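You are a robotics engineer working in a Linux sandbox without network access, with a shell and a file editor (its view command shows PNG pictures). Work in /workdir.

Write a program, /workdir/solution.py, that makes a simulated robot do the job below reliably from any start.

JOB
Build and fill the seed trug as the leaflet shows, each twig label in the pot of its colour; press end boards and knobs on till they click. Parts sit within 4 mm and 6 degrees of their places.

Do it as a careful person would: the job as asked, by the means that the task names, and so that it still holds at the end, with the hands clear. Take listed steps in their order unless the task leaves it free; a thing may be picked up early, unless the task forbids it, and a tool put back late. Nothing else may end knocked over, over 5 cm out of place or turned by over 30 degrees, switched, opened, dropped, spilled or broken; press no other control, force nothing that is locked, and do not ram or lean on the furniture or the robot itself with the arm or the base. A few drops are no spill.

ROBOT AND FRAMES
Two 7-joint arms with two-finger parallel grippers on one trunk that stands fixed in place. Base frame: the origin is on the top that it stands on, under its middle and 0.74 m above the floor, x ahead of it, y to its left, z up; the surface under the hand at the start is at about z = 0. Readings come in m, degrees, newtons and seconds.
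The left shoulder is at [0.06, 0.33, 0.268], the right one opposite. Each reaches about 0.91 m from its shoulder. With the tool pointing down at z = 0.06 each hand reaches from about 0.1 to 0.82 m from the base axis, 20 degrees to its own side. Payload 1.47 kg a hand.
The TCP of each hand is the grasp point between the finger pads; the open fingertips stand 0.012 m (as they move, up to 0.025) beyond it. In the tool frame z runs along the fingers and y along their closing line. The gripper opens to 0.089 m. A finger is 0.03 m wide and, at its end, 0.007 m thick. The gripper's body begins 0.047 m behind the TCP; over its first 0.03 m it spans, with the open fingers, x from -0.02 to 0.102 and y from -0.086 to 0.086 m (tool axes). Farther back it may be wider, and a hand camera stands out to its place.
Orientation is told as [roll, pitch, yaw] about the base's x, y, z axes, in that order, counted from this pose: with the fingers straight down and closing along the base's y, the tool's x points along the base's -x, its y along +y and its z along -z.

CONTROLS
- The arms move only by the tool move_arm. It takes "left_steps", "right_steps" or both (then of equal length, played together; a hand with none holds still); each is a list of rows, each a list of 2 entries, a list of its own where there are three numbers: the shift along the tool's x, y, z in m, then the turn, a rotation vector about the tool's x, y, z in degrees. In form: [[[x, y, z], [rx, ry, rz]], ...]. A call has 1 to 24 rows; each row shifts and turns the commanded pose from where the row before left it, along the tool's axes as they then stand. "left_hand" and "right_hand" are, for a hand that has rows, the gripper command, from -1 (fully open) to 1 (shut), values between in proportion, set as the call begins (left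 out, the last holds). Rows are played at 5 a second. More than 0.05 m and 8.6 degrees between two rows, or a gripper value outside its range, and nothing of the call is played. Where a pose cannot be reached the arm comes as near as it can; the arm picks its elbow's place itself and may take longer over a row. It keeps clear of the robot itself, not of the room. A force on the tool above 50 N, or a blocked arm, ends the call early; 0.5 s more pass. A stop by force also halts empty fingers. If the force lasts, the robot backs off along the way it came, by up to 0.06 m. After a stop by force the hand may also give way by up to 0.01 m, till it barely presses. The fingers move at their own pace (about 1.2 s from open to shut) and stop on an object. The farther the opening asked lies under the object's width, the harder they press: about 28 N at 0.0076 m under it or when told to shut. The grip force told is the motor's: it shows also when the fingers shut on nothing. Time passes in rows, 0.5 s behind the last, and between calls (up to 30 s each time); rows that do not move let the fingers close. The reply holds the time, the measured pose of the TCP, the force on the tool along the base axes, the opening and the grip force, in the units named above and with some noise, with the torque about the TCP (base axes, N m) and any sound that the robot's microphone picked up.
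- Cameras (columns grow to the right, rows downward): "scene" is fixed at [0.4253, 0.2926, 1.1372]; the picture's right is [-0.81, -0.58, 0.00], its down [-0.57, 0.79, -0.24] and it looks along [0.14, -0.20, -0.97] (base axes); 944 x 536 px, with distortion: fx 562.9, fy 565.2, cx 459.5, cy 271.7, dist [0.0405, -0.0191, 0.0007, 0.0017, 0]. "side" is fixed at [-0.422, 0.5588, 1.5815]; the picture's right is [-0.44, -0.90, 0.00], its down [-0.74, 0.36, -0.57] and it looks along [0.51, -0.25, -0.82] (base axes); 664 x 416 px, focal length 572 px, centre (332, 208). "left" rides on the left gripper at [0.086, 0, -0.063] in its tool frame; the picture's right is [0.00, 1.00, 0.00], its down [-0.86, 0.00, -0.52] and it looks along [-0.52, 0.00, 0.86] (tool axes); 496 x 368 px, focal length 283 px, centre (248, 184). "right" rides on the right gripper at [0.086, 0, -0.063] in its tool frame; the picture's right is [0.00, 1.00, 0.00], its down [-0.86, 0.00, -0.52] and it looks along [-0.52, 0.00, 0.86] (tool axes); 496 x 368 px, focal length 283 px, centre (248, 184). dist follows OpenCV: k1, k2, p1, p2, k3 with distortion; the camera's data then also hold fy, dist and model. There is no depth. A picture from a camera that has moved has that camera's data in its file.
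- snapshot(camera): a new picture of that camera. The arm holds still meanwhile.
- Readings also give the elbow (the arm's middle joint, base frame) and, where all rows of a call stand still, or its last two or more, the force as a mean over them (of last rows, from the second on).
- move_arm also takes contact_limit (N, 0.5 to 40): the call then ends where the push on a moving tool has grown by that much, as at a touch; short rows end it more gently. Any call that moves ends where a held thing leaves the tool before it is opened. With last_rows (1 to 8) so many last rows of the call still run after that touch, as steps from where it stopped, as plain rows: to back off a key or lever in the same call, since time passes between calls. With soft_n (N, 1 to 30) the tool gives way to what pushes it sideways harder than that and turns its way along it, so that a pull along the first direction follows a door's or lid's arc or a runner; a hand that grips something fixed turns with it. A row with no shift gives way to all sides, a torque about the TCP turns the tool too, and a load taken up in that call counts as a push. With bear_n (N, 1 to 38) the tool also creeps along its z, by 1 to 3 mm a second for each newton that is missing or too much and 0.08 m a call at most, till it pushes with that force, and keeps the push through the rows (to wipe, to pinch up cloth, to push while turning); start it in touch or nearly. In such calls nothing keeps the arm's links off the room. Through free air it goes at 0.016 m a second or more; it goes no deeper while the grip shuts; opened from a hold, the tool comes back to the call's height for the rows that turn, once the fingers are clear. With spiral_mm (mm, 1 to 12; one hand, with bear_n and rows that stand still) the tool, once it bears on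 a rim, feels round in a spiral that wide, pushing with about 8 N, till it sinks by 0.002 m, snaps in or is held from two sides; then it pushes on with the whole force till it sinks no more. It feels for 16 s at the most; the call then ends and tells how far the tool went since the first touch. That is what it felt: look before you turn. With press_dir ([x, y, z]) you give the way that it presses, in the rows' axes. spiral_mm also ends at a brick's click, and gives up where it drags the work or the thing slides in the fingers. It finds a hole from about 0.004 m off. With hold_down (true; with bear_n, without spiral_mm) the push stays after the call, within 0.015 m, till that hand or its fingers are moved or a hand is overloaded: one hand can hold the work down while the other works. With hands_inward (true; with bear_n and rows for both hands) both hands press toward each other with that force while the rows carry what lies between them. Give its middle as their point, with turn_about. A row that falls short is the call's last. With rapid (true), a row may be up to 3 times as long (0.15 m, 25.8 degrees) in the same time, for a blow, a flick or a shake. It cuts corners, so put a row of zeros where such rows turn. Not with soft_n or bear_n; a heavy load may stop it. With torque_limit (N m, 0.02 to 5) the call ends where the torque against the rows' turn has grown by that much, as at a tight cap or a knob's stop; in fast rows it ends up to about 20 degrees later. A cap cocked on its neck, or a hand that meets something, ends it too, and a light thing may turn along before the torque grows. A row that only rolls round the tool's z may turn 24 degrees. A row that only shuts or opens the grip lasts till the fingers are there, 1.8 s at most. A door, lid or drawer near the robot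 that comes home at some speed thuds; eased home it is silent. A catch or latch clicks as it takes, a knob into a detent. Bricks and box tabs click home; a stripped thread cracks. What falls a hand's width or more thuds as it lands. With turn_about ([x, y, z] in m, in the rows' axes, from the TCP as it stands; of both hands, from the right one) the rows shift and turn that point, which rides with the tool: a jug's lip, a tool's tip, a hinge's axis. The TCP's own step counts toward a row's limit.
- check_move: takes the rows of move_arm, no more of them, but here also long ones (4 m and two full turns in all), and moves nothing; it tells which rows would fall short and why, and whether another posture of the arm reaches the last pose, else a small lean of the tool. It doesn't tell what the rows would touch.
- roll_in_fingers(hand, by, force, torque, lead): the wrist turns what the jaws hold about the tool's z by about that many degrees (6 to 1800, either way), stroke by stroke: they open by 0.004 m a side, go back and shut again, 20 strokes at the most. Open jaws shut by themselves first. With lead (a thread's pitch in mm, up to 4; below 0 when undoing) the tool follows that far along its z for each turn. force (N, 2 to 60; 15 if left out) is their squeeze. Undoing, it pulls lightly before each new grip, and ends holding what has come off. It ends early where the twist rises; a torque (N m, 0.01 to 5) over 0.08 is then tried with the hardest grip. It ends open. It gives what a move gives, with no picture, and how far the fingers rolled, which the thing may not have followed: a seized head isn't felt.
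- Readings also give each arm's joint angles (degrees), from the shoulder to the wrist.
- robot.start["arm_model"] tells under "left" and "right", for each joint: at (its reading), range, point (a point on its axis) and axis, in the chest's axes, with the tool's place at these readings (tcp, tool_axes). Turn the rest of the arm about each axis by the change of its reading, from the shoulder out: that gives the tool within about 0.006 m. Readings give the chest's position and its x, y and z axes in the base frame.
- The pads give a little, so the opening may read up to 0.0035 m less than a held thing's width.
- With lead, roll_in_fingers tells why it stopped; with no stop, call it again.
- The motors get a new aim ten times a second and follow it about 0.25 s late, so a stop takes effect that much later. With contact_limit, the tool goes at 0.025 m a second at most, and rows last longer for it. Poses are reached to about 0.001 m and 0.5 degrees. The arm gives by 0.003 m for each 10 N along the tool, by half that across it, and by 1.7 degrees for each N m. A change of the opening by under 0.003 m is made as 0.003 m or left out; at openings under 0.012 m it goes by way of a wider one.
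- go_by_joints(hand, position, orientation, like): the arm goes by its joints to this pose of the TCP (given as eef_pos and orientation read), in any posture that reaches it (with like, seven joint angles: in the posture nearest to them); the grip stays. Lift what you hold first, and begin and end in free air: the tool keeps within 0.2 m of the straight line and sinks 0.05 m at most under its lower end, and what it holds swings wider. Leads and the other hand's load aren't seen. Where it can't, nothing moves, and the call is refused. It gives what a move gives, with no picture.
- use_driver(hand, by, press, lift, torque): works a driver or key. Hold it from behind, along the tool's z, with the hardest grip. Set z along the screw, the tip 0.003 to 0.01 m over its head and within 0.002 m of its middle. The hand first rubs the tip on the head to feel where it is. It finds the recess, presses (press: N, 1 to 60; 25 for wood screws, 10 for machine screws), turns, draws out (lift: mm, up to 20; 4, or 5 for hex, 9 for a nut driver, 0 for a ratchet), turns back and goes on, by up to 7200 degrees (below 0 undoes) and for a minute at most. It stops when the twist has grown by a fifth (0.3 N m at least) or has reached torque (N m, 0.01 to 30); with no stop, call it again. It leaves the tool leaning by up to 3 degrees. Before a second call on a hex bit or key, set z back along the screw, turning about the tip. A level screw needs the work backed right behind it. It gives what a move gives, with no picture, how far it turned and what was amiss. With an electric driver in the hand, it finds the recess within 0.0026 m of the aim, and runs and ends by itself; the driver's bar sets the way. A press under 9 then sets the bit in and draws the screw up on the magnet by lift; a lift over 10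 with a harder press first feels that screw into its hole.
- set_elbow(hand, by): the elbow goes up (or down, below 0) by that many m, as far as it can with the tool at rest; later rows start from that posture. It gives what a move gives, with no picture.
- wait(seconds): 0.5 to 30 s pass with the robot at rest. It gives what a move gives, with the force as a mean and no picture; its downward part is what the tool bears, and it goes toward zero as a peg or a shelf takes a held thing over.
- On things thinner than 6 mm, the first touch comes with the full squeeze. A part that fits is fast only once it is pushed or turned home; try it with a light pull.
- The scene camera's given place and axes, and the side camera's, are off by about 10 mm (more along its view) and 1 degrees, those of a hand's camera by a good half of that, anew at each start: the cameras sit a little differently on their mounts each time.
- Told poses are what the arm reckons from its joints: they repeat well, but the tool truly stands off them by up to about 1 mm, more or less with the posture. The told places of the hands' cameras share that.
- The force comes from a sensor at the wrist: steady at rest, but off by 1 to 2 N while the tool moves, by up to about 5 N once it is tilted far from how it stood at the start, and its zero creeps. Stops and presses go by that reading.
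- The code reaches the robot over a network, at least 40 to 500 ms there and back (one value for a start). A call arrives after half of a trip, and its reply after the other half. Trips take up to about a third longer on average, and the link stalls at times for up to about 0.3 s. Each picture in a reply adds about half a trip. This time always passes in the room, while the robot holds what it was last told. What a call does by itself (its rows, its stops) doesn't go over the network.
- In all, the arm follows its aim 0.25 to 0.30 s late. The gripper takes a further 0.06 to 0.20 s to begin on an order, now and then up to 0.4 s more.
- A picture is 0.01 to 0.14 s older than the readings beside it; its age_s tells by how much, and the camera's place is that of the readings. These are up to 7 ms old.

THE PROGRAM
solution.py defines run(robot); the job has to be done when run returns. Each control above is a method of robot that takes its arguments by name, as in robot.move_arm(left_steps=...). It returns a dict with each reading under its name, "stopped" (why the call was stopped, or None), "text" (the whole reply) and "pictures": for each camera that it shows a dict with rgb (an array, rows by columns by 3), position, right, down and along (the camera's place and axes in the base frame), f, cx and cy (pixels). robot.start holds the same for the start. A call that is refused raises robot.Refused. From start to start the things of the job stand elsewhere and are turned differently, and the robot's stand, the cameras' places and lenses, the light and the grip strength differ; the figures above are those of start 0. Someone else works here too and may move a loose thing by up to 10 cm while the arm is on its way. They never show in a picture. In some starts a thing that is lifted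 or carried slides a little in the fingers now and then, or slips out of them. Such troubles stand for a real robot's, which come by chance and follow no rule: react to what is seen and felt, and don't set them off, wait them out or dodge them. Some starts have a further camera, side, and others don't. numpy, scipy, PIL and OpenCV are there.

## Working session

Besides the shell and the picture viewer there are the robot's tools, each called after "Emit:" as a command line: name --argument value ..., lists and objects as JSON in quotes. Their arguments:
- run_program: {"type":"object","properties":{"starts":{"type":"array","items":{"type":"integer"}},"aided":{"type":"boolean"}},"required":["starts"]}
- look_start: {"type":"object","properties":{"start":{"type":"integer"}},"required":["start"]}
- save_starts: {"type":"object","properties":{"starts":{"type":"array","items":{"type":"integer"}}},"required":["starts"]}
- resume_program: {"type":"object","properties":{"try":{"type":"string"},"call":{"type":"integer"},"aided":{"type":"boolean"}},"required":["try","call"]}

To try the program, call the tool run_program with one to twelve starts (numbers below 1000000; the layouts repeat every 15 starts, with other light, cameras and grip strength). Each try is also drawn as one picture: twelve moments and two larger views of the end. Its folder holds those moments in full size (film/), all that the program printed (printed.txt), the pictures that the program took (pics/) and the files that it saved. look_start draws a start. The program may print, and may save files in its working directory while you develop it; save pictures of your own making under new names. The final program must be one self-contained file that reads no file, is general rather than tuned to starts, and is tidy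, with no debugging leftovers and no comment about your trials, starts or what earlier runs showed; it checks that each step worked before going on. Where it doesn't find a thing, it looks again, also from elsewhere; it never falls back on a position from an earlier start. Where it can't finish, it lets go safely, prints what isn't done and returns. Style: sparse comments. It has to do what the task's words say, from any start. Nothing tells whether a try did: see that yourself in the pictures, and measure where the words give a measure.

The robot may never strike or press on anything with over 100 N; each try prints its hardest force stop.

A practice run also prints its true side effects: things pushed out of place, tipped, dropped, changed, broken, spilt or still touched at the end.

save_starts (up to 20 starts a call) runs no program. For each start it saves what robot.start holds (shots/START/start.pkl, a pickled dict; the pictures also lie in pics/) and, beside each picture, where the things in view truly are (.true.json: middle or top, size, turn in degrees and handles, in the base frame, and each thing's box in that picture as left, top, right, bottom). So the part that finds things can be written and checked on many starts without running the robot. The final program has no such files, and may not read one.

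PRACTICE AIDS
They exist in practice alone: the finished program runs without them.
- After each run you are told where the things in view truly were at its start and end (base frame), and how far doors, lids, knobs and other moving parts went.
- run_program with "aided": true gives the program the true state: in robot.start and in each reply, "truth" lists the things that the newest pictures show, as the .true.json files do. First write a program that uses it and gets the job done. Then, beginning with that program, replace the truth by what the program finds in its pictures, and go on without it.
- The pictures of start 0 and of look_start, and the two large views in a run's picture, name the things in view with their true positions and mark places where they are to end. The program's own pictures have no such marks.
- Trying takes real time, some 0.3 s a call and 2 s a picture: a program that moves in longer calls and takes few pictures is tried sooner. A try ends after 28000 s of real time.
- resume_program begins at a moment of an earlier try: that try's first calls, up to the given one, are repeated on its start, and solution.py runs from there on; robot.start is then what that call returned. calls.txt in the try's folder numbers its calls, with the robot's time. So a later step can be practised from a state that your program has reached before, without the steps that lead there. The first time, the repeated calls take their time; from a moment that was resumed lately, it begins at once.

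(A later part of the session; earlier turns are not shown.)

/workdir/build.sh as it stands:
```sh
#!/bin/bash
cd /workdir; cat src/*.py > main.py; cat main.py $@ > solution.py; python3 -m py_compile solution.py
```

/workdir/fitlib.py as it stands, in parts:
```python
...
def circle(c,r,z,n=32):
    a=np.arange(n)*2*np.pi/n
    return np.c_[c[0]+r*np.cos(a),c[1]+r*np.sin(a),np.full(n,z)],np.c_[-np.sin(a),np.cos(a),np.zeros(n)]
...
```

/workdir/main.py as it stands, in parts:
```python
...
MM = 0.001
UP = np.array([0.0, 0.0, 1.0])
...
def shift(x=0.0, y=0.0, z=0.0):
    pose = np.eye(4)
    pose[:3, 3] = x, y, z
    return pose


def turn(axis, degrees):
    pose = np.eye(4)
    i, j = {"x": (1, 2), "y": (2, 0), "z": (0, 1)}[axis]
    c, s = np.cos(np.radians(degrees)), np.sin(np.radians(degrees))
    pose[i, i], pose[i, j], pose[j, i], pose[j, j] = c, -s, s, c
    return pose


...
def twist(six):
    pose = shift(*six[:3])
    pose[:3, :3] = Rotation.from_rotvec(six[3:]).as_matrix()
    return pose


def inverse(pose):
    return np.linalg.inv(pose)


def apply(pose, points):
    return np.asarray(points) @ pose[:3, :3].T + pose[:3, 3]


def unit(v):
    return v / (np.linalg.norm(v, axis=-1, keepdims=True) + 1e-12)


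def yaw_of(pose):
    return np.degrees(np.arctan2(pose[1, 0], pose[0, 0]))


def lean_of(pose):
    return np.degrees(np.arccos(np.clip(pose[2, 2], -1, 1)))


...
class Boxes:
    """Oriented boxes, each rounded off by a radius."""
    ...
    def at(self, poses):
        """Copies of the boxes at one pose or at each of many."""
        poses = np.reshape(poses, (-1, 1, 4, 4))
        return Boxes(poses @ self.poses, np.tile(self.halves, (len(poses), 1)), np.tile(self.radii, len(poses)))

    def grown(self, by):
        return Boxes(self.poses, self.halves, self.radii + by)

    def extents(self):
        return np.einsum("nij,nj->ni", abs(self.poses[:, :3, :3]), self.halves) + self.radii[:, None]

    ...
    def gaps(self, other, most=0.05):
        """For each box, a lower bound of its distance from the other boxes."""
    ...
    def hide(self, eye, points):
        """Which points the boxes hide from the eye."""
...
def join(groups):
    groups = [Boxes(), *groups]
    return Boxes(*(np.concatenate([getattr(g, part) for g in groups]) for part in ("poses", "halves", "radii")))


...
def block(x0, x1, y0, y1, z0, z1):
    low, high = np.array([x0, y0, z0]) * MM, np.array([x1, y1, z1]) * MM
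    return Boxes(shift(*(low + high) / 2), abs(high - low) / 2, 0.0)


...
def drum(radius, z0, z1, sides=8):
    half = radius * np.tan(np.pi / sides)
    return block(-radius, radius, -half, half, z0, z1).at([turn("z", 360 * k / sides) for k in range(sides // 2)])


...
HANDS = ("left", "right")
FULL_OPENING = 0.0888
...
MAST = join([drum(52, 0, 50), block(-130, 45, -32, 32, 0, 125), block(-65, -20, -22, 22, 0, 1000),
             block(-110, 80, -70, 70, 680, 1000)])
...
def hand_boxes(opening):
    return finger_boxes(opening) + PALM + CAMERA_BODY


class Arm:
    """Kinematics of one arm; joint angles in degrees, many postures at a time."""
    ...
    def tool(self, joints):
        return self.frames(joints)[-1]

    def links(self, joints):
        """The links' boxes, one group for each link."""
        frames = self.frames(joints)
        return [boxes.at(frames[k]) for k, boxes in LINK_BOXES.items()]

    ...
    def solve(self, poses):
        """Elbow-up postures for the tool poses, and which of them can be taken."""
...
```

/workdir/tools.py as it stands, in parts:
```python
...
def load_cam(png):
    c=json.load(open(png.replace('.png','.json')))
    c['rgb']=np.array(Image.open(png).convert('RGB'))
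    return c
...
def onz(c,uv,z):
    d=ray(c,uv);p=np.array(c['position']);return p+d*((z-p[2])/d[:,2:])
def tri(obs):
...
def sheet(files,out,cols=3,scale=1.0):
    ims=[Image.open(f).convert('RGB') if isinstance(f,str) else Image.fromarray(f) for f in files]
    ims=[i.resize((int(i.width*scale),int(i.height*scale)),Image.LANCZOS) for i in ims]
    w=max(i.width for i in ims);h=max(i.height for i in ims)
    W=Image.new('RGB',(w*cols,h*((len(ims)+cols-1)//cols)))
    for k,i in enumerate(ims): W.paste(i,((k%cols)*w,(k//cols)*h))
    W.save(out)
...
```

View /workdir/v/a.png

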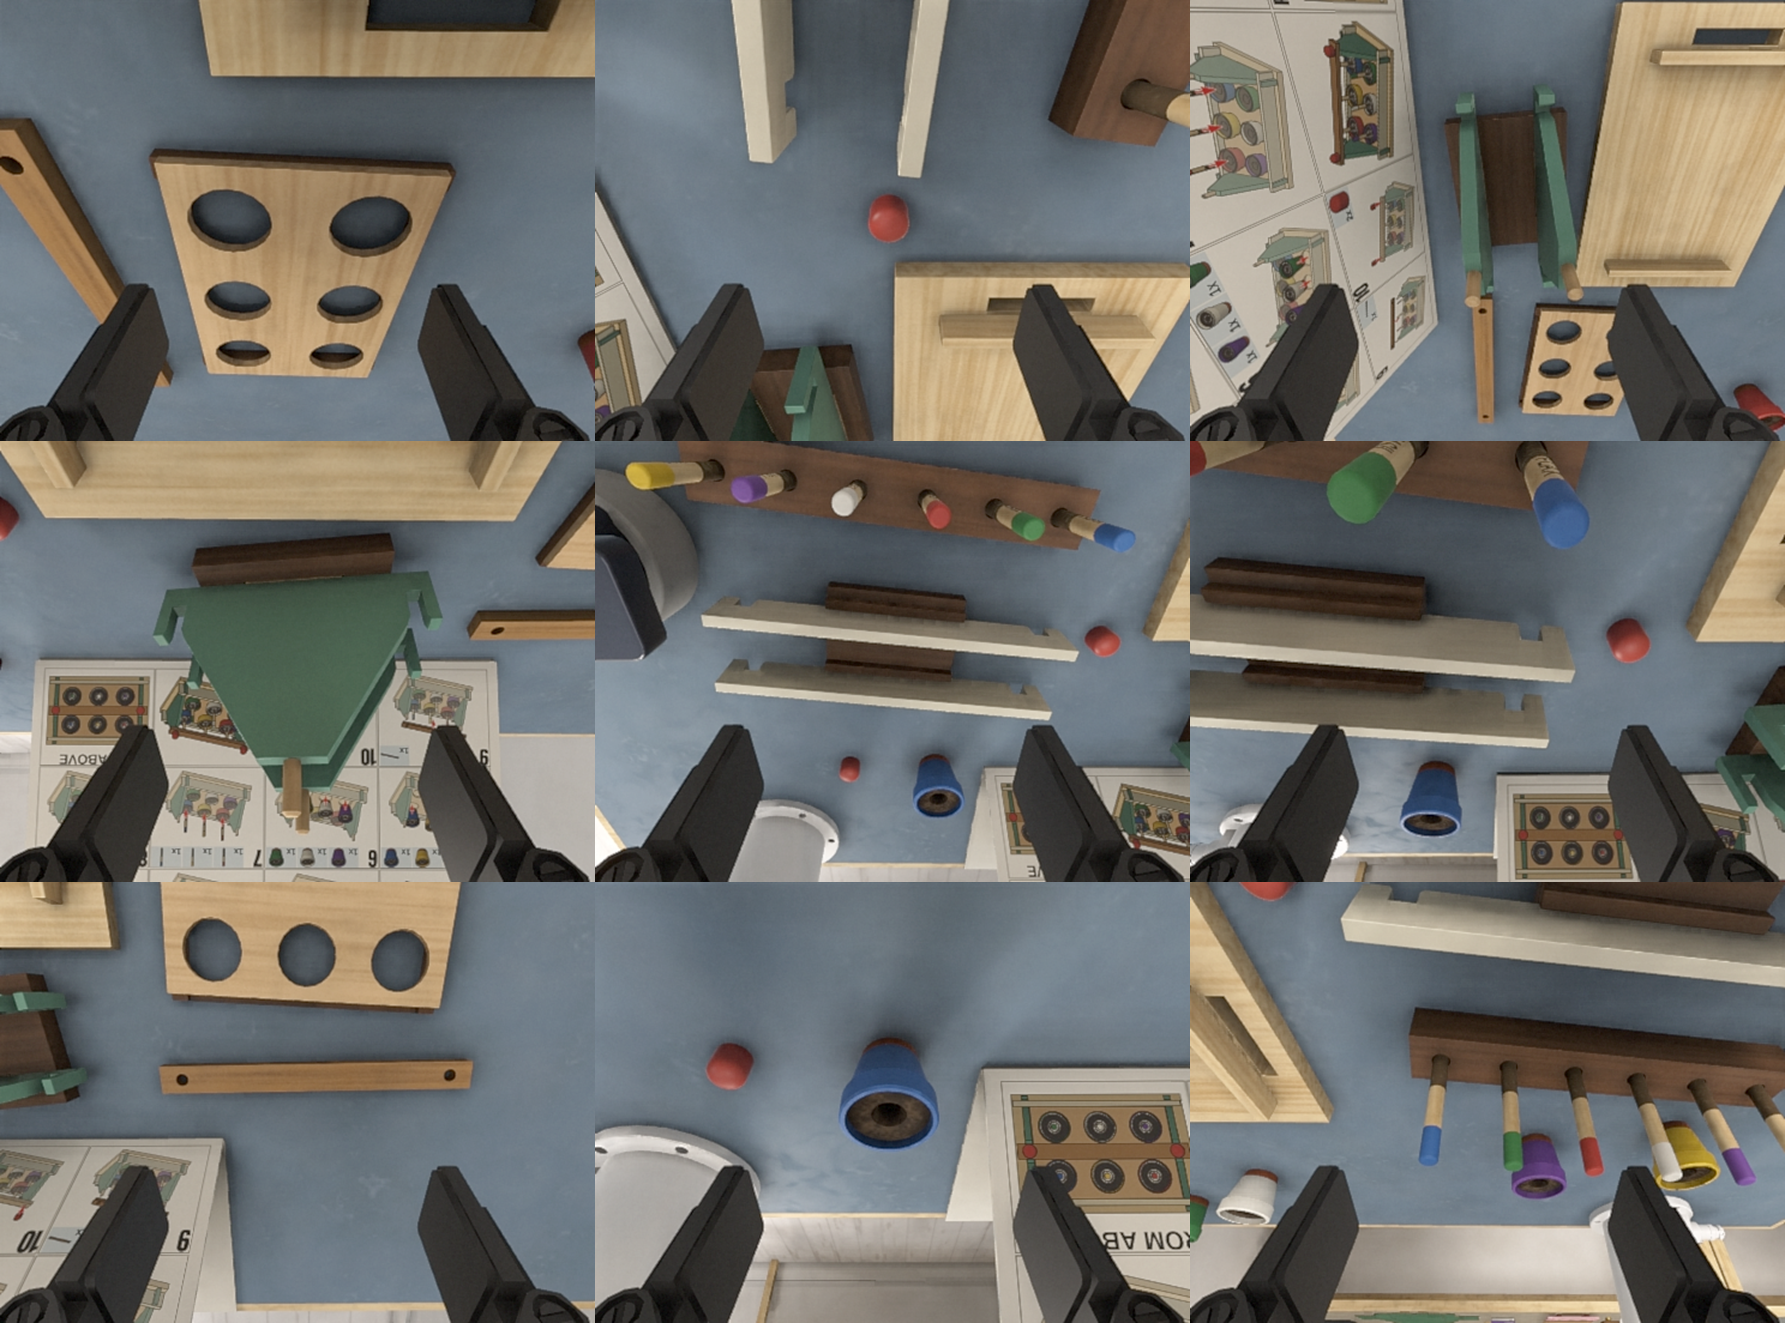

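```bash
cd /workdir && cat > src/30_shapes.py <<'E'
# ---------------------------------------------------------------- the shapes of the parts

SURFACES = ("none", "any", "wood", "pale", "green", "dark", "red", "soil")
EDGE = np.dtype([("point", float, 3), ("along", float, 3), ("faces", float, (2, 3)), ("surface", int),
                 ("sharp", bool), ("depth", float)])


def edge(a, b, faces, surface, depth, sharp=True, spacing=7.0):
    """Samples of the edge from a to b, where two faces with these normals meet."""
    a, b = np.array(a, float), np.array(b, float)
    count = int(np.ceil(np.linalg.norm(b - a) / spacing))
    samples = np.zeros(count, EDGE)
    samples["point"] = (a + (b - a) * (np.arange(count)[:, None] + 0.5) / count) * MM
    samples["along"], samples["faces"], samples["sharp"] = unit(b - a), unit(np.array(faces, float)), sharp
    samples["surface"], samples["depth"] = SURFACES.index(surface), depth * MM
    return samples


def placed(edges, pose):
    edges = edges.copy()
    edges["point"] = apply(pose, edges["point"])
    edges["along"], edges["faces"] = edges["along"] @ pose[:3, :3].T, edges["faces"] @ pose[:3, :3].T
    return edges


def prism(outline, z0, z1, surface, depth, corners=True):
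    """Edges of a prism whose outline runs anticlockwise, or clockwise round a hole."""
    points = np.c_[outline, np.zeros(len(outline))]
    ends = np.roll(points, -1, 0)
    sides = np.cross(ends - points, UP)
    edges = []
    for k, (a, b) in enumerate(zip(points, ends)):
        edges += [edge(a + z * UP, b + z * UP, (face, sides[k]), surface, depth) for z, face in ((z0, -UP), (z1, UP))]
        if corners:
            edges.append(edge(a + z0 * UP, a + z1 * UP, (sides[k - 1], sides[k]), surface, depth))
    return np.concatenate(edges)


def upright(half_outline, thickness, surface, depth):
    """Edges of a board that stands along x, from the right half of its outline."""
    outline = half_outline + [(-x, z) for x, z in reversed(half_outline)]
    return placed(prism(outline, -thickness / 2, thickness / 2, surface, depth), turn("x", 90))


def oblong(x0, x1, y0, y1):
    return [(x0, y0), (x1, y0), (x1, y1), (x0, y1)]


def lathe(profile, surface, depth, sides=24):
    """Edges of a turned shape; the profile of (radius, height) runs with the material on its left."""
    profile = np.array([(r, 0, z) for r, z in profile], float)
    normals = unit(np.cross([0, 1, 0], np.diff(profile, axis=0)))
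    facet = [turn("z", side * 180 / sides)[:3, :3] for side in (-1, 1)]
    edges = []
    for k, normal in enumerate(normals):
        if abs(normal[0]) > 0.3 and np.linalg.norm(profile[k + 1] - profile[k]) > 3:
            edges.append(edge(profile[k], profile[k + 1], [f @ normal for f in facet], surface, depth, False, 4.0))
        if k:
            edges.append(edge(profile[k] - [0, 1, 0], profile[k] + [0, 1, 0], normals[k - 1:k + 1], surface, depth,
                              normals[k - 1] @ normal < 0.5))
    return np.concatenate([placed(np.concatenate(edges), turn("z", 360 * k / sides)) for k in range(sides)])


def hole(x, y, radius, z0, z1, surface, depth, sides):
    profile = [(radius + 1, z1), (radius, z1), (radius, z0), (radius + 1, z0)]
    edges = lathe(profile, surface, depth, sides)
    return placed(edges[edges["sharp"]], shift(x * MM, y * MM))


def both(edges):
    return np.concatenate([edges, placed(edges, turn("z", 180))])


def twice(boxes):
    return boxes.at([np.eye(4), turn("z", 180)])


class Shape:
    """What a part looks like and what room it takes; the origin lies under its middle."""

    def __init__(self, name, edges, boxes, heart, repeat=180, solid=None):
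        self.name, self.boxes, self.repeat = name, boxes, repeat
        self.solid = boxes if solid is None else solid
        self.heart, self.heart_surface = np.array(heart[0]) * MM, SURFACES.index(heart[1])
        edges = np.concatenate(edges)
        beside = Boxes([shift(*p) for p in edges["point"] + 0.7 * MM * unit(edges["faces"].sum(1))],
                       np.zeros((len(edges), 3)), np.zeros(len(edges)))
        self.edges = np.random.default_rng(0).permutation(edges[beside.gaps(self.solid, MM) > 0])
        self.radius = np.hypot(*self.edges["point"][:, :2].T).max()


def loaded(carrier, shape, poses, heart):
    """A rack together with what stands in it."""
    return Shape(carrier.name, [carrier.edges] + [placed(shape.edges, pose) for pose in poses],
                 carrier.boxes + shape.boxes.at(poses), heart, solid=carrier.solid + shape.solid.at(poses))


POT_PLACES = {"red": (-66, 35), "yellow": (0, 35), "blue": (66, 35),
              "purple": (-66, -35), "white": (0, -35), "green": (66, -35)}

FLOOR = Shape(
    "floor",
    [prism(oblong(-125, 125, -84, 84), 0, 14, "wood", 8),
     both(prism(oblong(99.7, 110.3, -30.5, 30.5)[::-1], 0, 14, "none", 2, corners=False)),
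     both(prism(oblong(89.3, 97.5, -57.7, 57.7), 14, 32, "none", 3))],
    block(-125, 125, -84, 84, 0, 14) + twice(block(89.3, 97.5, -57.7, 57.7, 14, 32)), ((0, 0, 14), "wood"))

END_BOXES = join([block(-82, 82, -5, 5, 0, 15.5), block(-65.5, 65.5, -5, 5, 15.5, 36), block(-16, 16, -5, 5, 36, 112),
                  twice(block(74.8, 82, -5, 5, 15.5, 38)), block(-30, 30, -5, 5, -13, 0),
                  twice(block(-46, 0, -5, 5, 0, 90.7).at(shift(65.5 * MM, 0, 36 * MM) @ turn("y", -33.08))[0:0]
                        if False else block(-42, 0, -5, 5, 0, 90.7).at(shift(0.0655, 0, 0.036) @ turn("y", -33.08)))])
END = Shape(
    "end board",
    [upright([(82, 0), (82, 38), (74.8, 38), (74.8, 15.5), (65.5, 15.5), (65.5, 36), (16, 112)], 10, "green", 4),
     prism(oblong(-30, 30, -5, 5), -13, 0, "none", 3), lathe([(4, 113), (4, 132.5), (2.8, 134), (0, 134)], "none", 2, 16)],
    END_BOXES + drum(4, 112, 134, 4), ((0, 0, 50), "green"), solid=END_BOXES + drum(2.7, 112, 133, 4))

SLAT = Shape(
    "slat", [upright([(99.4, 0), (99.4, 14), (110.7, 14), (110.7, 0), (123, 0), (123, 34)], 8, "pale", 3.5)],
    join([block(-123, 123, -4, 4, 14, 34), block(-99.4, 99.4, -4, 4, 0, 14), twice(block(110.7, 123, -4, 4, 0, 14))]),
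    ((0, 0, 30), "pale"))

PLATE = Shape(
    "pot plate",
    [prism(oblong(-99, 99, -65, 65), 0, 6, "wood", 5)] + [hole(x, y, 20.5, 0, 6, "wood", 4, 20)
                                                         for x, y in POT_PLACES.values()],
    join([block(-99, 99, -14.5, 14.5, 0, 6), twice(block(-99, 99, 55.5, 65, 0, 6)),
          twice(block(86.5, 99, -65, 65, 0, 6)), twice(block(20.5, 45.5, -65, 65, 0, 6))]), ((0, 0, 6), "wood"))

HANDLE = Shape(
    "handle", [prism(oblong(-122, 122, -11, 11), 0, 12, "wood", 7), both(hole(105, 0, 4.6, 0, 12, "none", 2, 12))],
    block(-122, 122, -11, 11, 0, 12), ((0, 0, 8), "wood"))

POT = Shape(
    "pot",
    [lathe([(15, 0), (20, 32)], "any", 6), lathe([(20, 32), (23.3, 32), (23.3, 45.2), (22.2, 46.5), (20.2, 46.5)], "any", 3),
     lathe([(19.9, 41.6), (19.9, 46.5), (0, 46.5)], "soil", 5)],
    drum(23.3, 32, 46.5) + drum(20, 16, 32) + drum(17.5, 0, 16), ((0, 0, 42), "soil"), 0,
    drum(21, 32, 41) + drum(16, 16, 32) + drum(13.5, 0, 16))

LABEL = Shape(
    "label", [lathe([(0, 0), (3.5, 0), (4.5, 2), (4.5, 86.5), (3.3, 88), (0, 88)], "any", 3.5, 16)],
    drum(4.5, 0, 88, 4), ((0, 0, 60), "any"), 0, drum(3, 0, 87, 4))

KNOB = Shape(
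    "knob", [lathe([(0, 0), (8, 0), (10.2, 3.5), (10.7, 9), (10, 14.5), (7, 18.5), (0, 20)], "red", 5)],
    drum(10.7, 0, 20), ((0, 0, 12), "red"), 0, drum(8, 1, 16))

END_RACK = Shape("end rack", [prism(oblong(-60, 60, -48, 48), 0, 18, "dark", 6)],
                 block(-60, 60, -48, 48, 0, 18), ((0, 0, 18), "dark"))
SLAT_RACK = Shape("slat rack", [prism(oblong(-48, 48, -40, 40), 0, 12, "dark", 5)],
                  block(-48, 48, -40, 40, 0, 23), ((0, 0, 12), "dark"), solid=block(-48, 48, -40, 40, 0, 12))
HOLDER = Shape("label holder", [prism(oblong(-118, 118, -17, 17), 0, 26, "dark", 7)],
               block(-118, 118, -17, 17, 0, 26), ((0, 0, 20), "dark"))

LEAFLET_FACE = shift(0, -0.09) @ turn("x", 52.5)
LEAFLET = Shape(
    "leaflet", [placed(prism(oblong(-212.5, 212.5, 0, 296), -2, 0, "pale", 7), LEAFLET_FACE)],
    block(-213, 213, 0, 297, -4, 0).at(LEAFLET_FACE) + block(-213, 213, 90, 108, 0, 235), ((0, 0, 117), "any"), 360)

# Each rack: its shape, what it holds, where, and a point that shows from all sides.
RACKS = [(END_RACK, END, [shift(0, y, 0.018) for y in (-0.027, 0.027)], ((0, 0, 40), "any")),
         (SLAT_RACK, SLAT, [shift(0, y, 0.012) for y in (-0.026, 0.026)], ((0, 0, 20), "any")),
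         (HOLDER, LABEL, [shift(0.04 * k - 0.1, 0, 0.005) for k in range(6)], ((0, 0, 20), "any"))]
PLATE_STAND = 0.009


class Thing:
    """A part where it is believed to be, with the things that rest in it."""

    def __init__(self, shape, pose, carrier=None):
        self.shape, self.pose, self.carrier, self.load = shape, pose, None, []
        self.colour, self.tints = "", []
        self.rest_on(carrier)

    def __str__(self):
        return f"{self.colour} {self.shape.name}".strip()

    def rest_on(self, carrier):
        if self.carrier:
            self.carrier.load.remove(self)
        self.carrier = carrier
        if carrier:
            carrier.load.append(self)

    def with_load(self):
        return [self] + [thing for part in self.load for thing in part.with_load()]

    def move(self, pose):
        change = pose @ inverse(self.pose)
        for thing in self.with_load():
            thing.pose = change @ thing.pose

    def boxes(self):
        return self.shape.boxes.at(self.pose)

    def solid(self):
        return self.shape.solid.at(self.pose)


E
python3 - <<'E'
import re
p='/workdir/src/30_shapes.py';s=open(p).read()
s=s.replace('''                  twice(block(-46, 0, -5, 5, 0, 90.7).at(shift(65.5 * MM, 0, 36 * MM) @ turn("y", -33.08))[0:0]
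                        if False else block(-42, 0, -5, 5, 0, 90.7).at(shift(0.0655, 0, 0.036) @ turn("y", -33.08)))])''','''                  twice(block(-32, 0, -5, 5, 0, 90.7).at(shift(0.0655, 0, 0.036) @ turn("y", -33.08)))])''')
open(p,'w').write(s)
E
cat > src/40_sight.py <<'E'
# ---------------------------------------------------------------- seeing

TABLE = ((0.0, 1.1), (-0.46, 0.46))
PAINTS = {"red": (1.3, -0.3), "yellow": (0.38, -1.3), "blue": (-0.35, 0.37),
          "purple": (0.62, 0.65), "white": (0.21, -0.22), "green": (-0.55, -0.75)}
RESTING = np.array([0.02, 0.02, 0.0002, 0.001, 0.001, 0.2])
MOUNTING = np.array([0.008, 0.008, 0.012, 0.017, 0.017, 0.017])
POSTURE = np.array([0.0004, 0.0004, 0.0004, 0.001, 0.001, 0.001])


def ramp(values, zero, one):
    return np.clip((values - zero) / (one - zero), 0, 1)


def grid(xs, ys, step):
    x, y = np.meshgrid(np.arange(*xs, step), np.arange(*ys, step))
    return np.stack([x.ravel(), y.ravel(), np.zeros(x.size)], 1)


class Camera:
    """What is learned about a camera: how it sits on its mount, and how it shows the table's blue."""

    def __init__(self):
        self.pose = np.eye(4)
        self.table = None


class View:
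    """One picture, with the robot's body as it stood then."""

    def __init__(self, picture, camera, body):
        self.camera, self.body, self.nudge = camera, body, np.eye(4)
        self.told = shift(*picture["position"])
        axes = np.transpose([picture["right"], picture["down"], picture["along"]])
        self.told[:3, :3] = Rotation.from_matrix(axes).as_matrix()
        self.lens = np.array([[picture["f"], 0, picture["cx"] - 0.5],
                              [0, picture.get("fy", picture["f"]), picture["cy"] - 0.5], [0, 0, 1]])
        rgb = np.asarray(picture["rgb"], np.float32)
        self.size = np.array(rgb.shape[1::-1])
        if "dist" in picture:
            maps = cv2.initUndistortRectifyMap(self.lens, np.array(picture["dist"], float), None, self.lens,
                                               tuple(self.size), cv2.CV_32FC1)
            rgb = cv2.remap(rgb, *maps, cv2.INTER_CUBIC, borderMode=cv2.BORDER_REPLICATE).clip(0, 255)
        self.rgb = rgb
        logs = np.log(cv2.GaussianBlur(rgb, (0, 0), 0.8) + 2)
        if camera.table is None:
            spots = grid((0.15, 0.85), (-0.3, 0.3), 0.01)
            colours = self.read(logs, self.project(spots[self.frames(spots)]))
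            blue = colours[:, 2] - colours[:, 0]
            camera.table = np.median(colours[blue > np.percentile(blue, 80) - 0.15], 0)
        self.logs = logs - camera.table
        self.surfaces = self.sort_surfaces()

    def sort_surfaces(self):
        r, g, b = self.logs.transpose(2, 0, 1)
        red, warm, light = r - g, r - b, (r + g + b) / 3
        timber = ramp(warm, 0.55, 0.7) * ramp(red, 0.1, 0.2) * ramp(red, 1.0, 0.8)
        other = ramp(np.hypot(red, b - g), 0.12, 0.25)
        layers = [0 * r, np.maximum(other, ramp(light, -0.7, -1.0)), timber * ramp(light, -1.0, -0.7),
                  ramp(warm, 0.25, 0.38) * ramp(warm, 0.78, 0.65) * ramp(light, -0.6, -0.3) * ramp(red, 0.05, 0.14),
                  ramp(g - (r + b) / 2, 0.09, 0.15) * ramp(red, 0.2, 0.1),
                  timber * ramp(light, -0.35, -0.6), ramp(red, 0.6, 0.8) * ramp(b - g, 0.25, 0.1),
                  ramp(warm, 0.15, 0.4) * ramp(light, -0.35, -0.65) * ramp(red, 0.95, 0.7) * ramp(red, -0.1, 0.1)]
        return (np.array(layers) * 255).astype(np.uint8)

    @property
    def pose(self):
        return self.told @ self.camera.pose @ self.nudge

    @property
    def eye(self):
        return self.pose[:3, 3]

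    def project(self, points):
        rays = apply(inverse(self.pose), points) @ self.lens.T
        return rays[..., :2] / np.maximum(rays[..., 2:], 1e-3)

    def frames(self, points, margin=4):
        pixels = self.project(points)
        ahead = apply(inverse(self.pose), points)[..., 2] > 0.02
        return ahead & ((pixels > margin) & (pixels < self.size - 1 - margin)).all(-1)

    @staticmethod
    def read(image, pixels):
        x, y = np.rint(pixels).astype(int).T
        return image[y.clip(0, image.shape[0] - 1), x.clip(0, image.shape[1] - 1)]

    def free_of(self, boxes):
        """A mask of the pixels that these boxes do not cover."""
        mask = np.ones(self.size[::-1], np.uint8)
        corners = boxes.corners()
        ahead = apply(inverse(self.pose), corners)[..., 2] > 0.004
        for pixels, keep in zip(self.project(corners), ahead):
            if keep.sum() > 2:
                cv2.fillConvexPoly(mask, cv2.convexHull(pixels[keep].clip(-20000, 20000).astype(np.int32)), 0)
        mask[[0, -1]] = mask[:, [0, -1]] = 0
        return mask

    def outline(self, shape, poses, mask, samples):
        """For each pose, how well the shape's colour ends where its outline would be, from 0 to 1."""
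        edges = shape.edges[shape.edges["surface"] > 0][:samples]
        out = unit(edges["faces"].sum(1))
        relative = (inverse(self.pose) @ poses).astype(np.float32)
        eyes = -(relative[:, None, :3, 3] @ relative[:, :3, :3])[:, 0]
        first, second = (eyes @ face.T > (face * edges["point"]).sum(1) for face in edges["faces"].transpose(1, 0, 2))
        pose, sample = np.nonzero(first != second)
        cameras = (self.lens.astype(np.float32) @ relative[:, :3])[pose]
        shown, free = [], 1
        for offset in (-edges["depth"][:, None], np.maximum(edges["depth"][:, None], 0.005)):
            points = np.c_[edges["point"] + out * offset, np.ones(len(edges))].astype(np.float32)
            rays = np.einsum("nij,nj->in", cameras, points[sample])
            x, y = (rays[:2] / np.maximum(rays[2], 1e-4) + 0.5).clip(0, self.size[:, None] - 1).astype(int)
            shown.append(self.surfaces[edges["surface"][sample], y, x] / 255)
            free = free * mask[y, x]
        found = np.bincount(pose, free * shown[0] * (1 - 0.8 * shown[1]), len(poses))
        return found / (np.bincount(pose, 0.35 + 0.65 * free, len(poses)) + 1)

    def best_pose(self, shape, poses, mask, spread):
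        """The pose near one of those given at which the shape's outline shows best, and how well."""
        if not len(poses):
            return None, 0.0
        rng = np.random.default_rng(0)
        total = (shape.edges["surface"] > 0).sum()
        for samples, keep in ((max(24, total // 12), 4000), (max(80, total // 3), 60)):
            scores = np.concatenate([self.outline(shape, poses[k:k + 20000], mask, samples)
                                     for k in range(0, len(poses), 20000)])
            poses = poses[np.argsort(-scores)[:keep]]
        for scale, keep in ((1.0, 20), (0.6, 8), (0.3, 1)):
            poses = np.concatenate([poses, spread(np.repeat(poses, 400 // len(poses), 0), rng, scale)])
            scores = self.outline(shape, poses, mask, total)
            poses = poses[np.argsort(-scores)[:keep]]
        return poses[0], scores.max()

    def find(self, shape, rest, covered, around=None, within=0.14):
        """Where the shape shows best, resting on the table as `rest` does, and how well."""
        mask = self.free_of(self.body + covered)
        step = 0.008 if shape is LEAFLET else 0.004
        spots = grid(*TABLE, step) if around is None else grid(*np.add.outer(around[:2], (-within, within)), step)
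        heart = apply(rest, shape.heart)
        hearts = spots + heart * UP
        pixels = self.project(hearts)
        shows = self.read(self.surfaces[shape.heart_surface], pixels) > 70
        spots = spots[self.frames(hearts) & shows & (self.read(mask, pixels) > 0)]
        centred = shift(-heart[0], -heart[1]) @ rest
        standing = lean_of(rest) < 1
        turn_step = np.degrees(1.7 * step / max(shape.radius, 0 if standing else 0.045))
        yaws = np.arange(0, (shape.repeat if standing else 360) or 1, turn_step)
        poses = np.tile(np.array([turn("z", yaw) @ centred for yaw in yaws], np.float32), (len(spots), 1, 1))
        poses[:, :3, 3] += np.repeat(spots, len(yaws), 0)

        def spread(some, rng, scale):
            turns = rng.normal(size=(len(some), 1)) * np.radians(turn_step) * scale * 0.6 * (len(yaws) > 1)
            some[:, :3, :3] = Rotation.from_rotvec(turns * UP).as_matrix() @ some[:, :3, :3]
            some[:, :2, 3] += rng.normal(size=(len(some), 2)) * step * scale * 0.6
            return some

        pose, score = self.best_pose(shape, poses, mask, spread)
        return (None if pose is None else squared(pose)), score

    def visible_edges(self, thing, others):
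        """The thing's edge samples that show in this view, and which of them lie on its outline."""
        edges = placed(thing.shape.edges, thing.pose)
        sight = unit(self.eye - edges["point"])
        facing = np.einsum("nij,nj->ni", edges["faces"], sight) > 0
        outline = facing[:, 0] != facing[:, 1]
        keep = (outline | (facing[:, 0] & edges["sharp"])) & self.frames(edges["point"], 6)
        keep &= abs((sight * edges["along"]).sum(1)) < 0.95
        edges, outline, sight = edges[keep], outline[keep], sight[keep]
        lifted = edges["point"] + 0.3 * MM * unit(edges["faces"].sum(1)) + MM * sight
        keep = ~(thing.solid() + others + self.body).hide(self.eye, lifted)
        return edges[keep], outline[keep]

    def match(self, edges, outline, reach):
        """Where the picture has an edge within reach of each sample: pixels, normals and weights."""
        pixels = self.project(edges["point"])
        along = unit(self.project(edges["point"] + MM * edges["along"]) - pixels)
        normals = along[:, ::-1] * [-1, 1]
        outward = self.project(edges["point"] + MM * unit(edges["faces"].sum(1))) - pixels
        normals *= np.where((outward * normals).sum(1) < 0, -1, 1)[:, None]
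        offsets = np.arange(-reach - 2, reach + 2.01, 0.5)
        line = pixels[:, None] + normals[:, None] * offsets[:, None]
        profile = np.mean([cv2.remap(self.rgb, (line + along[:, None] * k).astype(np.float32), None, cv2.INTER_CUBIC,
                                     borderMode=cv2.BORDER_REPLICATE) for k in (-1, 0, 1)], 0)
        slope = np.linalg.norm(profile[:, 4:-2] - profile[:, 2:-4], axis=2)
        strength = slope[:, 1:-1] / (25 + profile[:, 4:-4].mean(2))
        peaks = (slope[:, 1:-1] >= slope[:, 2:]) & (slope[:, 1:-1] > slope[:, :-2])
        x, y = np.rint(line).clip(0, self.size - 1).astype(int).transpose(2, 0, 1)
        own = self.surfaces[edges["surface"][:, None], y, x] / 255
        fits = 0.15 + (own[:, :-8] - own[:, 8:]).clip(0) * outline[:, None]
        scores = np.sqrt(strength) * peaks * fits * np.exp(-(offsets[4:-4] / reach) ** 2)
        rows, best = np.arange(len(edges)), scores.argmax(1)
        a, b, c = (slope[rows, best + k] for k in range(3))
        found = offsets[4:-4][best] + (0.25 * (a - c) / (a - 2 * b + c - 1e-9)).clip(-0.5, 0.5)
        weights = ramp(strength[rows, best], 0.04, 0.25) * peaks[rows, best]
        return pixels + normals * found[:, None], normals, weights


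def squared(pose):
    pose = np.array(pose, float)
    pose[:3, :3] = Rotation.from_matrix(pose[:3, :3]).as_matrix()
    return pose


def solids(things, but=None):
    return join([thing.solid().grown(MM) for thing in things if thing is not but])


def leverage(frame, points, pulls):
    pulls = pulls @ frame[:3, :3]
    return np.c_[pulls, np.cross(apply(inverse(frame), points), pulls)]


def fit(views, slack, things, reaches=(4, 3, 2, 1.5), cameras=(), axes=None):
    """Moves each thing in `slack`, within its slack, till the edges of it and its load lie on those in the views.

    The listed cameras are set right on their mounts as well. The slack counts along the base's axes, or along those
    in `axes`. Returns the standard deviations that remain for each thing.
    """
    unknowns = [*slack, *cameras, *views]
    place = {unknown: slice(6 * k, 6 * k + 6) for k, unknown in enumerate(unknowns)}
    stiffness = np.concatenate([*slack.values(), *[MOUNTING] * len(cameras), *[POSTURE] * len(views)]) ** -2.0
    moved = np.zeros(len(stiffness))
    for view in views:
        view.nudge = np.eye(4)

    def frame_of(thing):
        frame = np.array((axes or {}).get(thing, np.eye(4)))
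        frame[:3, 3] = apply(thing.pose, thing.shape.heart)
        return frame

    owners = {part: thing for thing in sorted(slack, key=lambda t: -len(t.with_load())) for part in thing.with_load()}
    for reach in reaches:
        matches = []
        for part, owner in owners.items():
            others = solids(things, part)
            for view in views:
                edges, outline = view.visible_edges(part, others)
                use = outline | (reach < 3)
                if use.sum() > 2:
                    found = view.match(edges[use], outline[use], reach)
                    matches.append((view, part, owner, apply(inverse(part.pose), edges["point"][use]), *found))
        for _ in range(4):
            normal, pull = np.diag(stiffness), -stiffness * moved
            for view, part, owner, local, pixels, normals, weights in matches:
                points = apply(part.pose, local)
                here, seen = view.project(points), apply(inverse(view.pose), points)
                misses = ((pixels - here) * normals).sum(1)
                pulls = np.c_[normals * view.lens[0, 0], -((here - view.lens[:2, 2]) * normals).sum(1)] / seen[:, 2:]
                pulls = pulls @ view.pose[:3, :3].T
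                rows = {owner: leverage(frame_of(owner), points, pulls), view: -leverage(view.pose, points, pulls)}
                if view.camera in cameras:
                    rows[view.camera] = rows[view]
                weights = weights / (1 + (misses / (0.3 * reach)) ** 2) ** 2 / 0.7 ** 2
                index = np.r_[tuple(place[unknown] for unknown in rows)]
                jacobian = np.hstack(list(rows.values()))
                normal[np.ix_(index, index)] += jacobian.T * weights @ jacobian
                pull[index] += jacobian.T @ (weights * misses)
            step = np.linalg.solve(normal, pull)
            moved += step
            poses = {part: frame_of(owner) @ twist(step[place[owner]]) @ inverse(frame_of(owner)) @ part.pose
                     for part, owner in owners.items()}
            for part, pose in poses.items():
                part.pose = pose
            for camera in cameras:
                camera.pose = camera.pose @ twist(step[place[camera]])
            for view in views:
                view.nudge = view.nudge @ twist(step[place[view]])
    deviations = np.sqrt(np.diag(np.linalg.inv(normal)))
    return {thing: deviations[place[thing]] for thing in slack}


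def support(views, thing, things):
    """The share of the thing's outline that the views bear out, and the number of samples that this rests on."""
    others, hits = solids(things, thing), []
    for view in views:
        edges, outline = view.visible_edges(thing, others)
        edges = edges[outline & (edges["surface"] > 0)]
        if len(edges):
            pixels, normals, weights = view.match(edges, np.ones(len(edges), bool), 2.5)
            misses = abs(((pixels - view.project(edges["point"])) * normals).sum(1))
            x, y = np.rint(pixels - 2 * normals).clip(0, view.size - 1).astype(int).T
            hits.append((misses < 1.2) & (weights > 0.15) & (view.surfaces[edges["surface"], y, x] > 60))
    hits = np.concatenate([[], *hits])
    return (hits.mean() if len(hits) else 0.0), len(hits)


E
./build.sh && cat > lab.py <<'E'
import sys,time,json,glob,pickle
from main import *
from PIL import Image
from tools import load_cam,sheet
def body_of(st,q=None):
    out=[MAST]
    for h in HANDS:
        arm=Arm(st['arm_model'][h],st['chest position'])
        j=st[h+'_joint angles'] if q is None else q[h]
        out+=arm.links(j)+[arm.column,hand_boxes(FULL_OPENING).at(arm.tool(j))]
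    return join(out)
def draw(view,things,S=1.0,crop=None,gamma=0.8,body=False):
    im=cv2.resize((255*(view.rgb/255)**gamma).astype(np.uint8),None,fx=S,fy=S,interpolation=cv2.INTER_CUBIC)
    if body:
        m=cv2.resize(view.free_of(view.body),im.shape[1::-1],interpolation=cv2.INTER_NEAREST);im[m==0,0]//=2
    for t in things:
        e,o=view.visible_edges(t,solids(things,t))
        for u,k in zip((view.project(e['point'])+.5)*S-.5,o):
            cv2.circle(im,(int(round(u[0])),int(round(u[1]))),int(S>=1.9),(255,0,255) if k else (0,255,255),-1)
    if crop: im=im[int(crop[1]*S):int(crop[3]*S),int(crop[0]*S):int(crop[2]*S)]
    return im
def pz(p): return '(%.1f %.1f %.1f y%.1f l%.1f)'%(*(p[:3,3]*1e3),yaw_of(p),lean_of(p))
E
cat > t_find.py <<'E'
from lab import *
st=pickle.load(open('shots/0/start.pkl','rb'))
Q={h:[-72.5,-25,-2,125,-.8,80,.9] for h in HANDS}
ims=[]
for f in sorted(glob.glob('runs/00[78]_*/pics/007_scene.png'))[int(sys.argv[1]):int(sys.argv[2])]:
    t0=time.time();v=View(load_cam(f),Camera(),body_of(st,Q).grown(0.005));things=[];log=[]
    def look(shape,rest=np.eye(4)):
        t=time.time();p,s=v.find(shape,rest,join([t.boxes() for t in things]));log.append('%s %.2f(%.1fs)'%(shape.name[:7],s,time.time()-t));return p,s
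    for sh,rest in ((FLOOR,np.eye(4)),(LEAFLET,np.eye(4)),(PLATE,shift(z=PLATE_STAND))):
        things.append(Thing(sh,look(sh,rest)[0]))
    for rack,part,poses,heart in RACKS:
        p,s=look(loaded(rack,part,poses,heart));r=Thing(rack,p);things+=[r]+[Thing(part,p@q,r) for q in poses]
    for sh in [HANDLE]+[POT]*7+[KNOB]*3:
        p,s=look(sh)
        if s>.3: things.append(Thing(sh,p))
    print(f[5:16],' '.join(log))
    ims.append(draw(v,things,body=True))
sheet(ims,'v/a.png',2)
E
python3 t_find.py 0 6
```

```text
007_start5/ floor 0.95(0.8s) leaflet 0.89(1.0s) pot pla 0.96(0.5s) end rac 0.85(1.3s) slat ra 0.72(1.7s) label h 0.51(2.4s) handle 0.99(0.2s) pot 0.99(0.0s) pot 0.97(0.0s) pot 0.97(0.0s) pot 0.96(0.0s) pot 0.94(0.0s) pot 0.91(0.0s) pot 0.67(0.0s) knob 0.97(0.0s) knob 0.97(0.0s) knob 0.97(0.0s)
008_start15 floor 0.99(0.9s) leaflet 0.76(1.1s) pot pla 0.99(0.5s) end rac 0.65(1.4s) slat ra 0.76(1.9s) label h 0.59(2.6s) handle 0.99(0.2s) pot 0.98(0.0s) pot 0.94(0.0s) pot 0.93(0.0s) pot 0.91(0.0s) pot 0.88(0.0s) pot 0.69(0.0s) pot 0.38(0.0s) knob 0.97(0.0s) knob 0.97(0.0s) knob 0.00(0.0s)
008_start16 floor 0.99(0.9s) leaflet 0.76(1.0s) pot pla 1.00(0.5s) end rac 0.62(1.8s) slat ra 0.77(2.2s) label h 0.59(2.8s) handle 0.99(0.2s) pot 0.97(0.0s) pot 0.96(0.0s) pot 0.95(0.0s) pot 0.92(0.0s) pot 0.91(0.0s) pot 0.88(0.0s) pot 0.38(0.0s) knob 0.97(0.0s) knob 0.97(0.0s) knob 0.00(0.0s)
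008_start17 floor 0.99(0.9s) leaflet 0.82(1.1s) pot pla 0.92(0.6s) end rac 0.83(1.4s) slat ra 0.92(1.8s) label h 0.51(2.5s) handle 0.99(0.2s) pot 0.98(0.0s) pot 0.98(0.0s) pot 0.98(0.0s) pot 0.93(0.0s) pot 0.90(0.0s) pot 0.82(0.0s) pot 0.37(0.0s) knob 0.97(0.0s) knob 0.97(0.0s) knob 0.00(0.0s)
008_start18 floor 0.97(1.0s) leaflet 0.85(1.3s) pot pla 0.98(0.5s) end rac 0.72(1.5s) slat ra 0.74(1.9s) label h 0.39(2.7s) handle 0.99(0.2s) pot 0.98(0.0s) pot 0.98(0.0s) pot 0.97(0.0s) pot 0.95(0.0s) pot 0.87(0.0s) pot 0.86(0.0s) pot 0.57(0.0s) knob 0.97(0.0s) knob 0.97(0.0s) knob 0.81(0.0s)
008_start19 floor 0.99(1.0s) leaflet 0.84(1.1s) pot pla 0.90(0.5s) end rac 0.63(1.4s) slat ra 0.79(2.0s) label h 0.42(2.9s) handle 0.99(0.3s) pot 0.98(0.0s) pot 0.97(0.0s) pot 0.95(0.0s) pot 0.87(0.0s) pot 0.67(0.0s) pot 0.66(0.0s) pot 0.60(0.0s) knob 0.97(0.0s) knob 0.97(0.0s) knob 0.70(0.0s)
```

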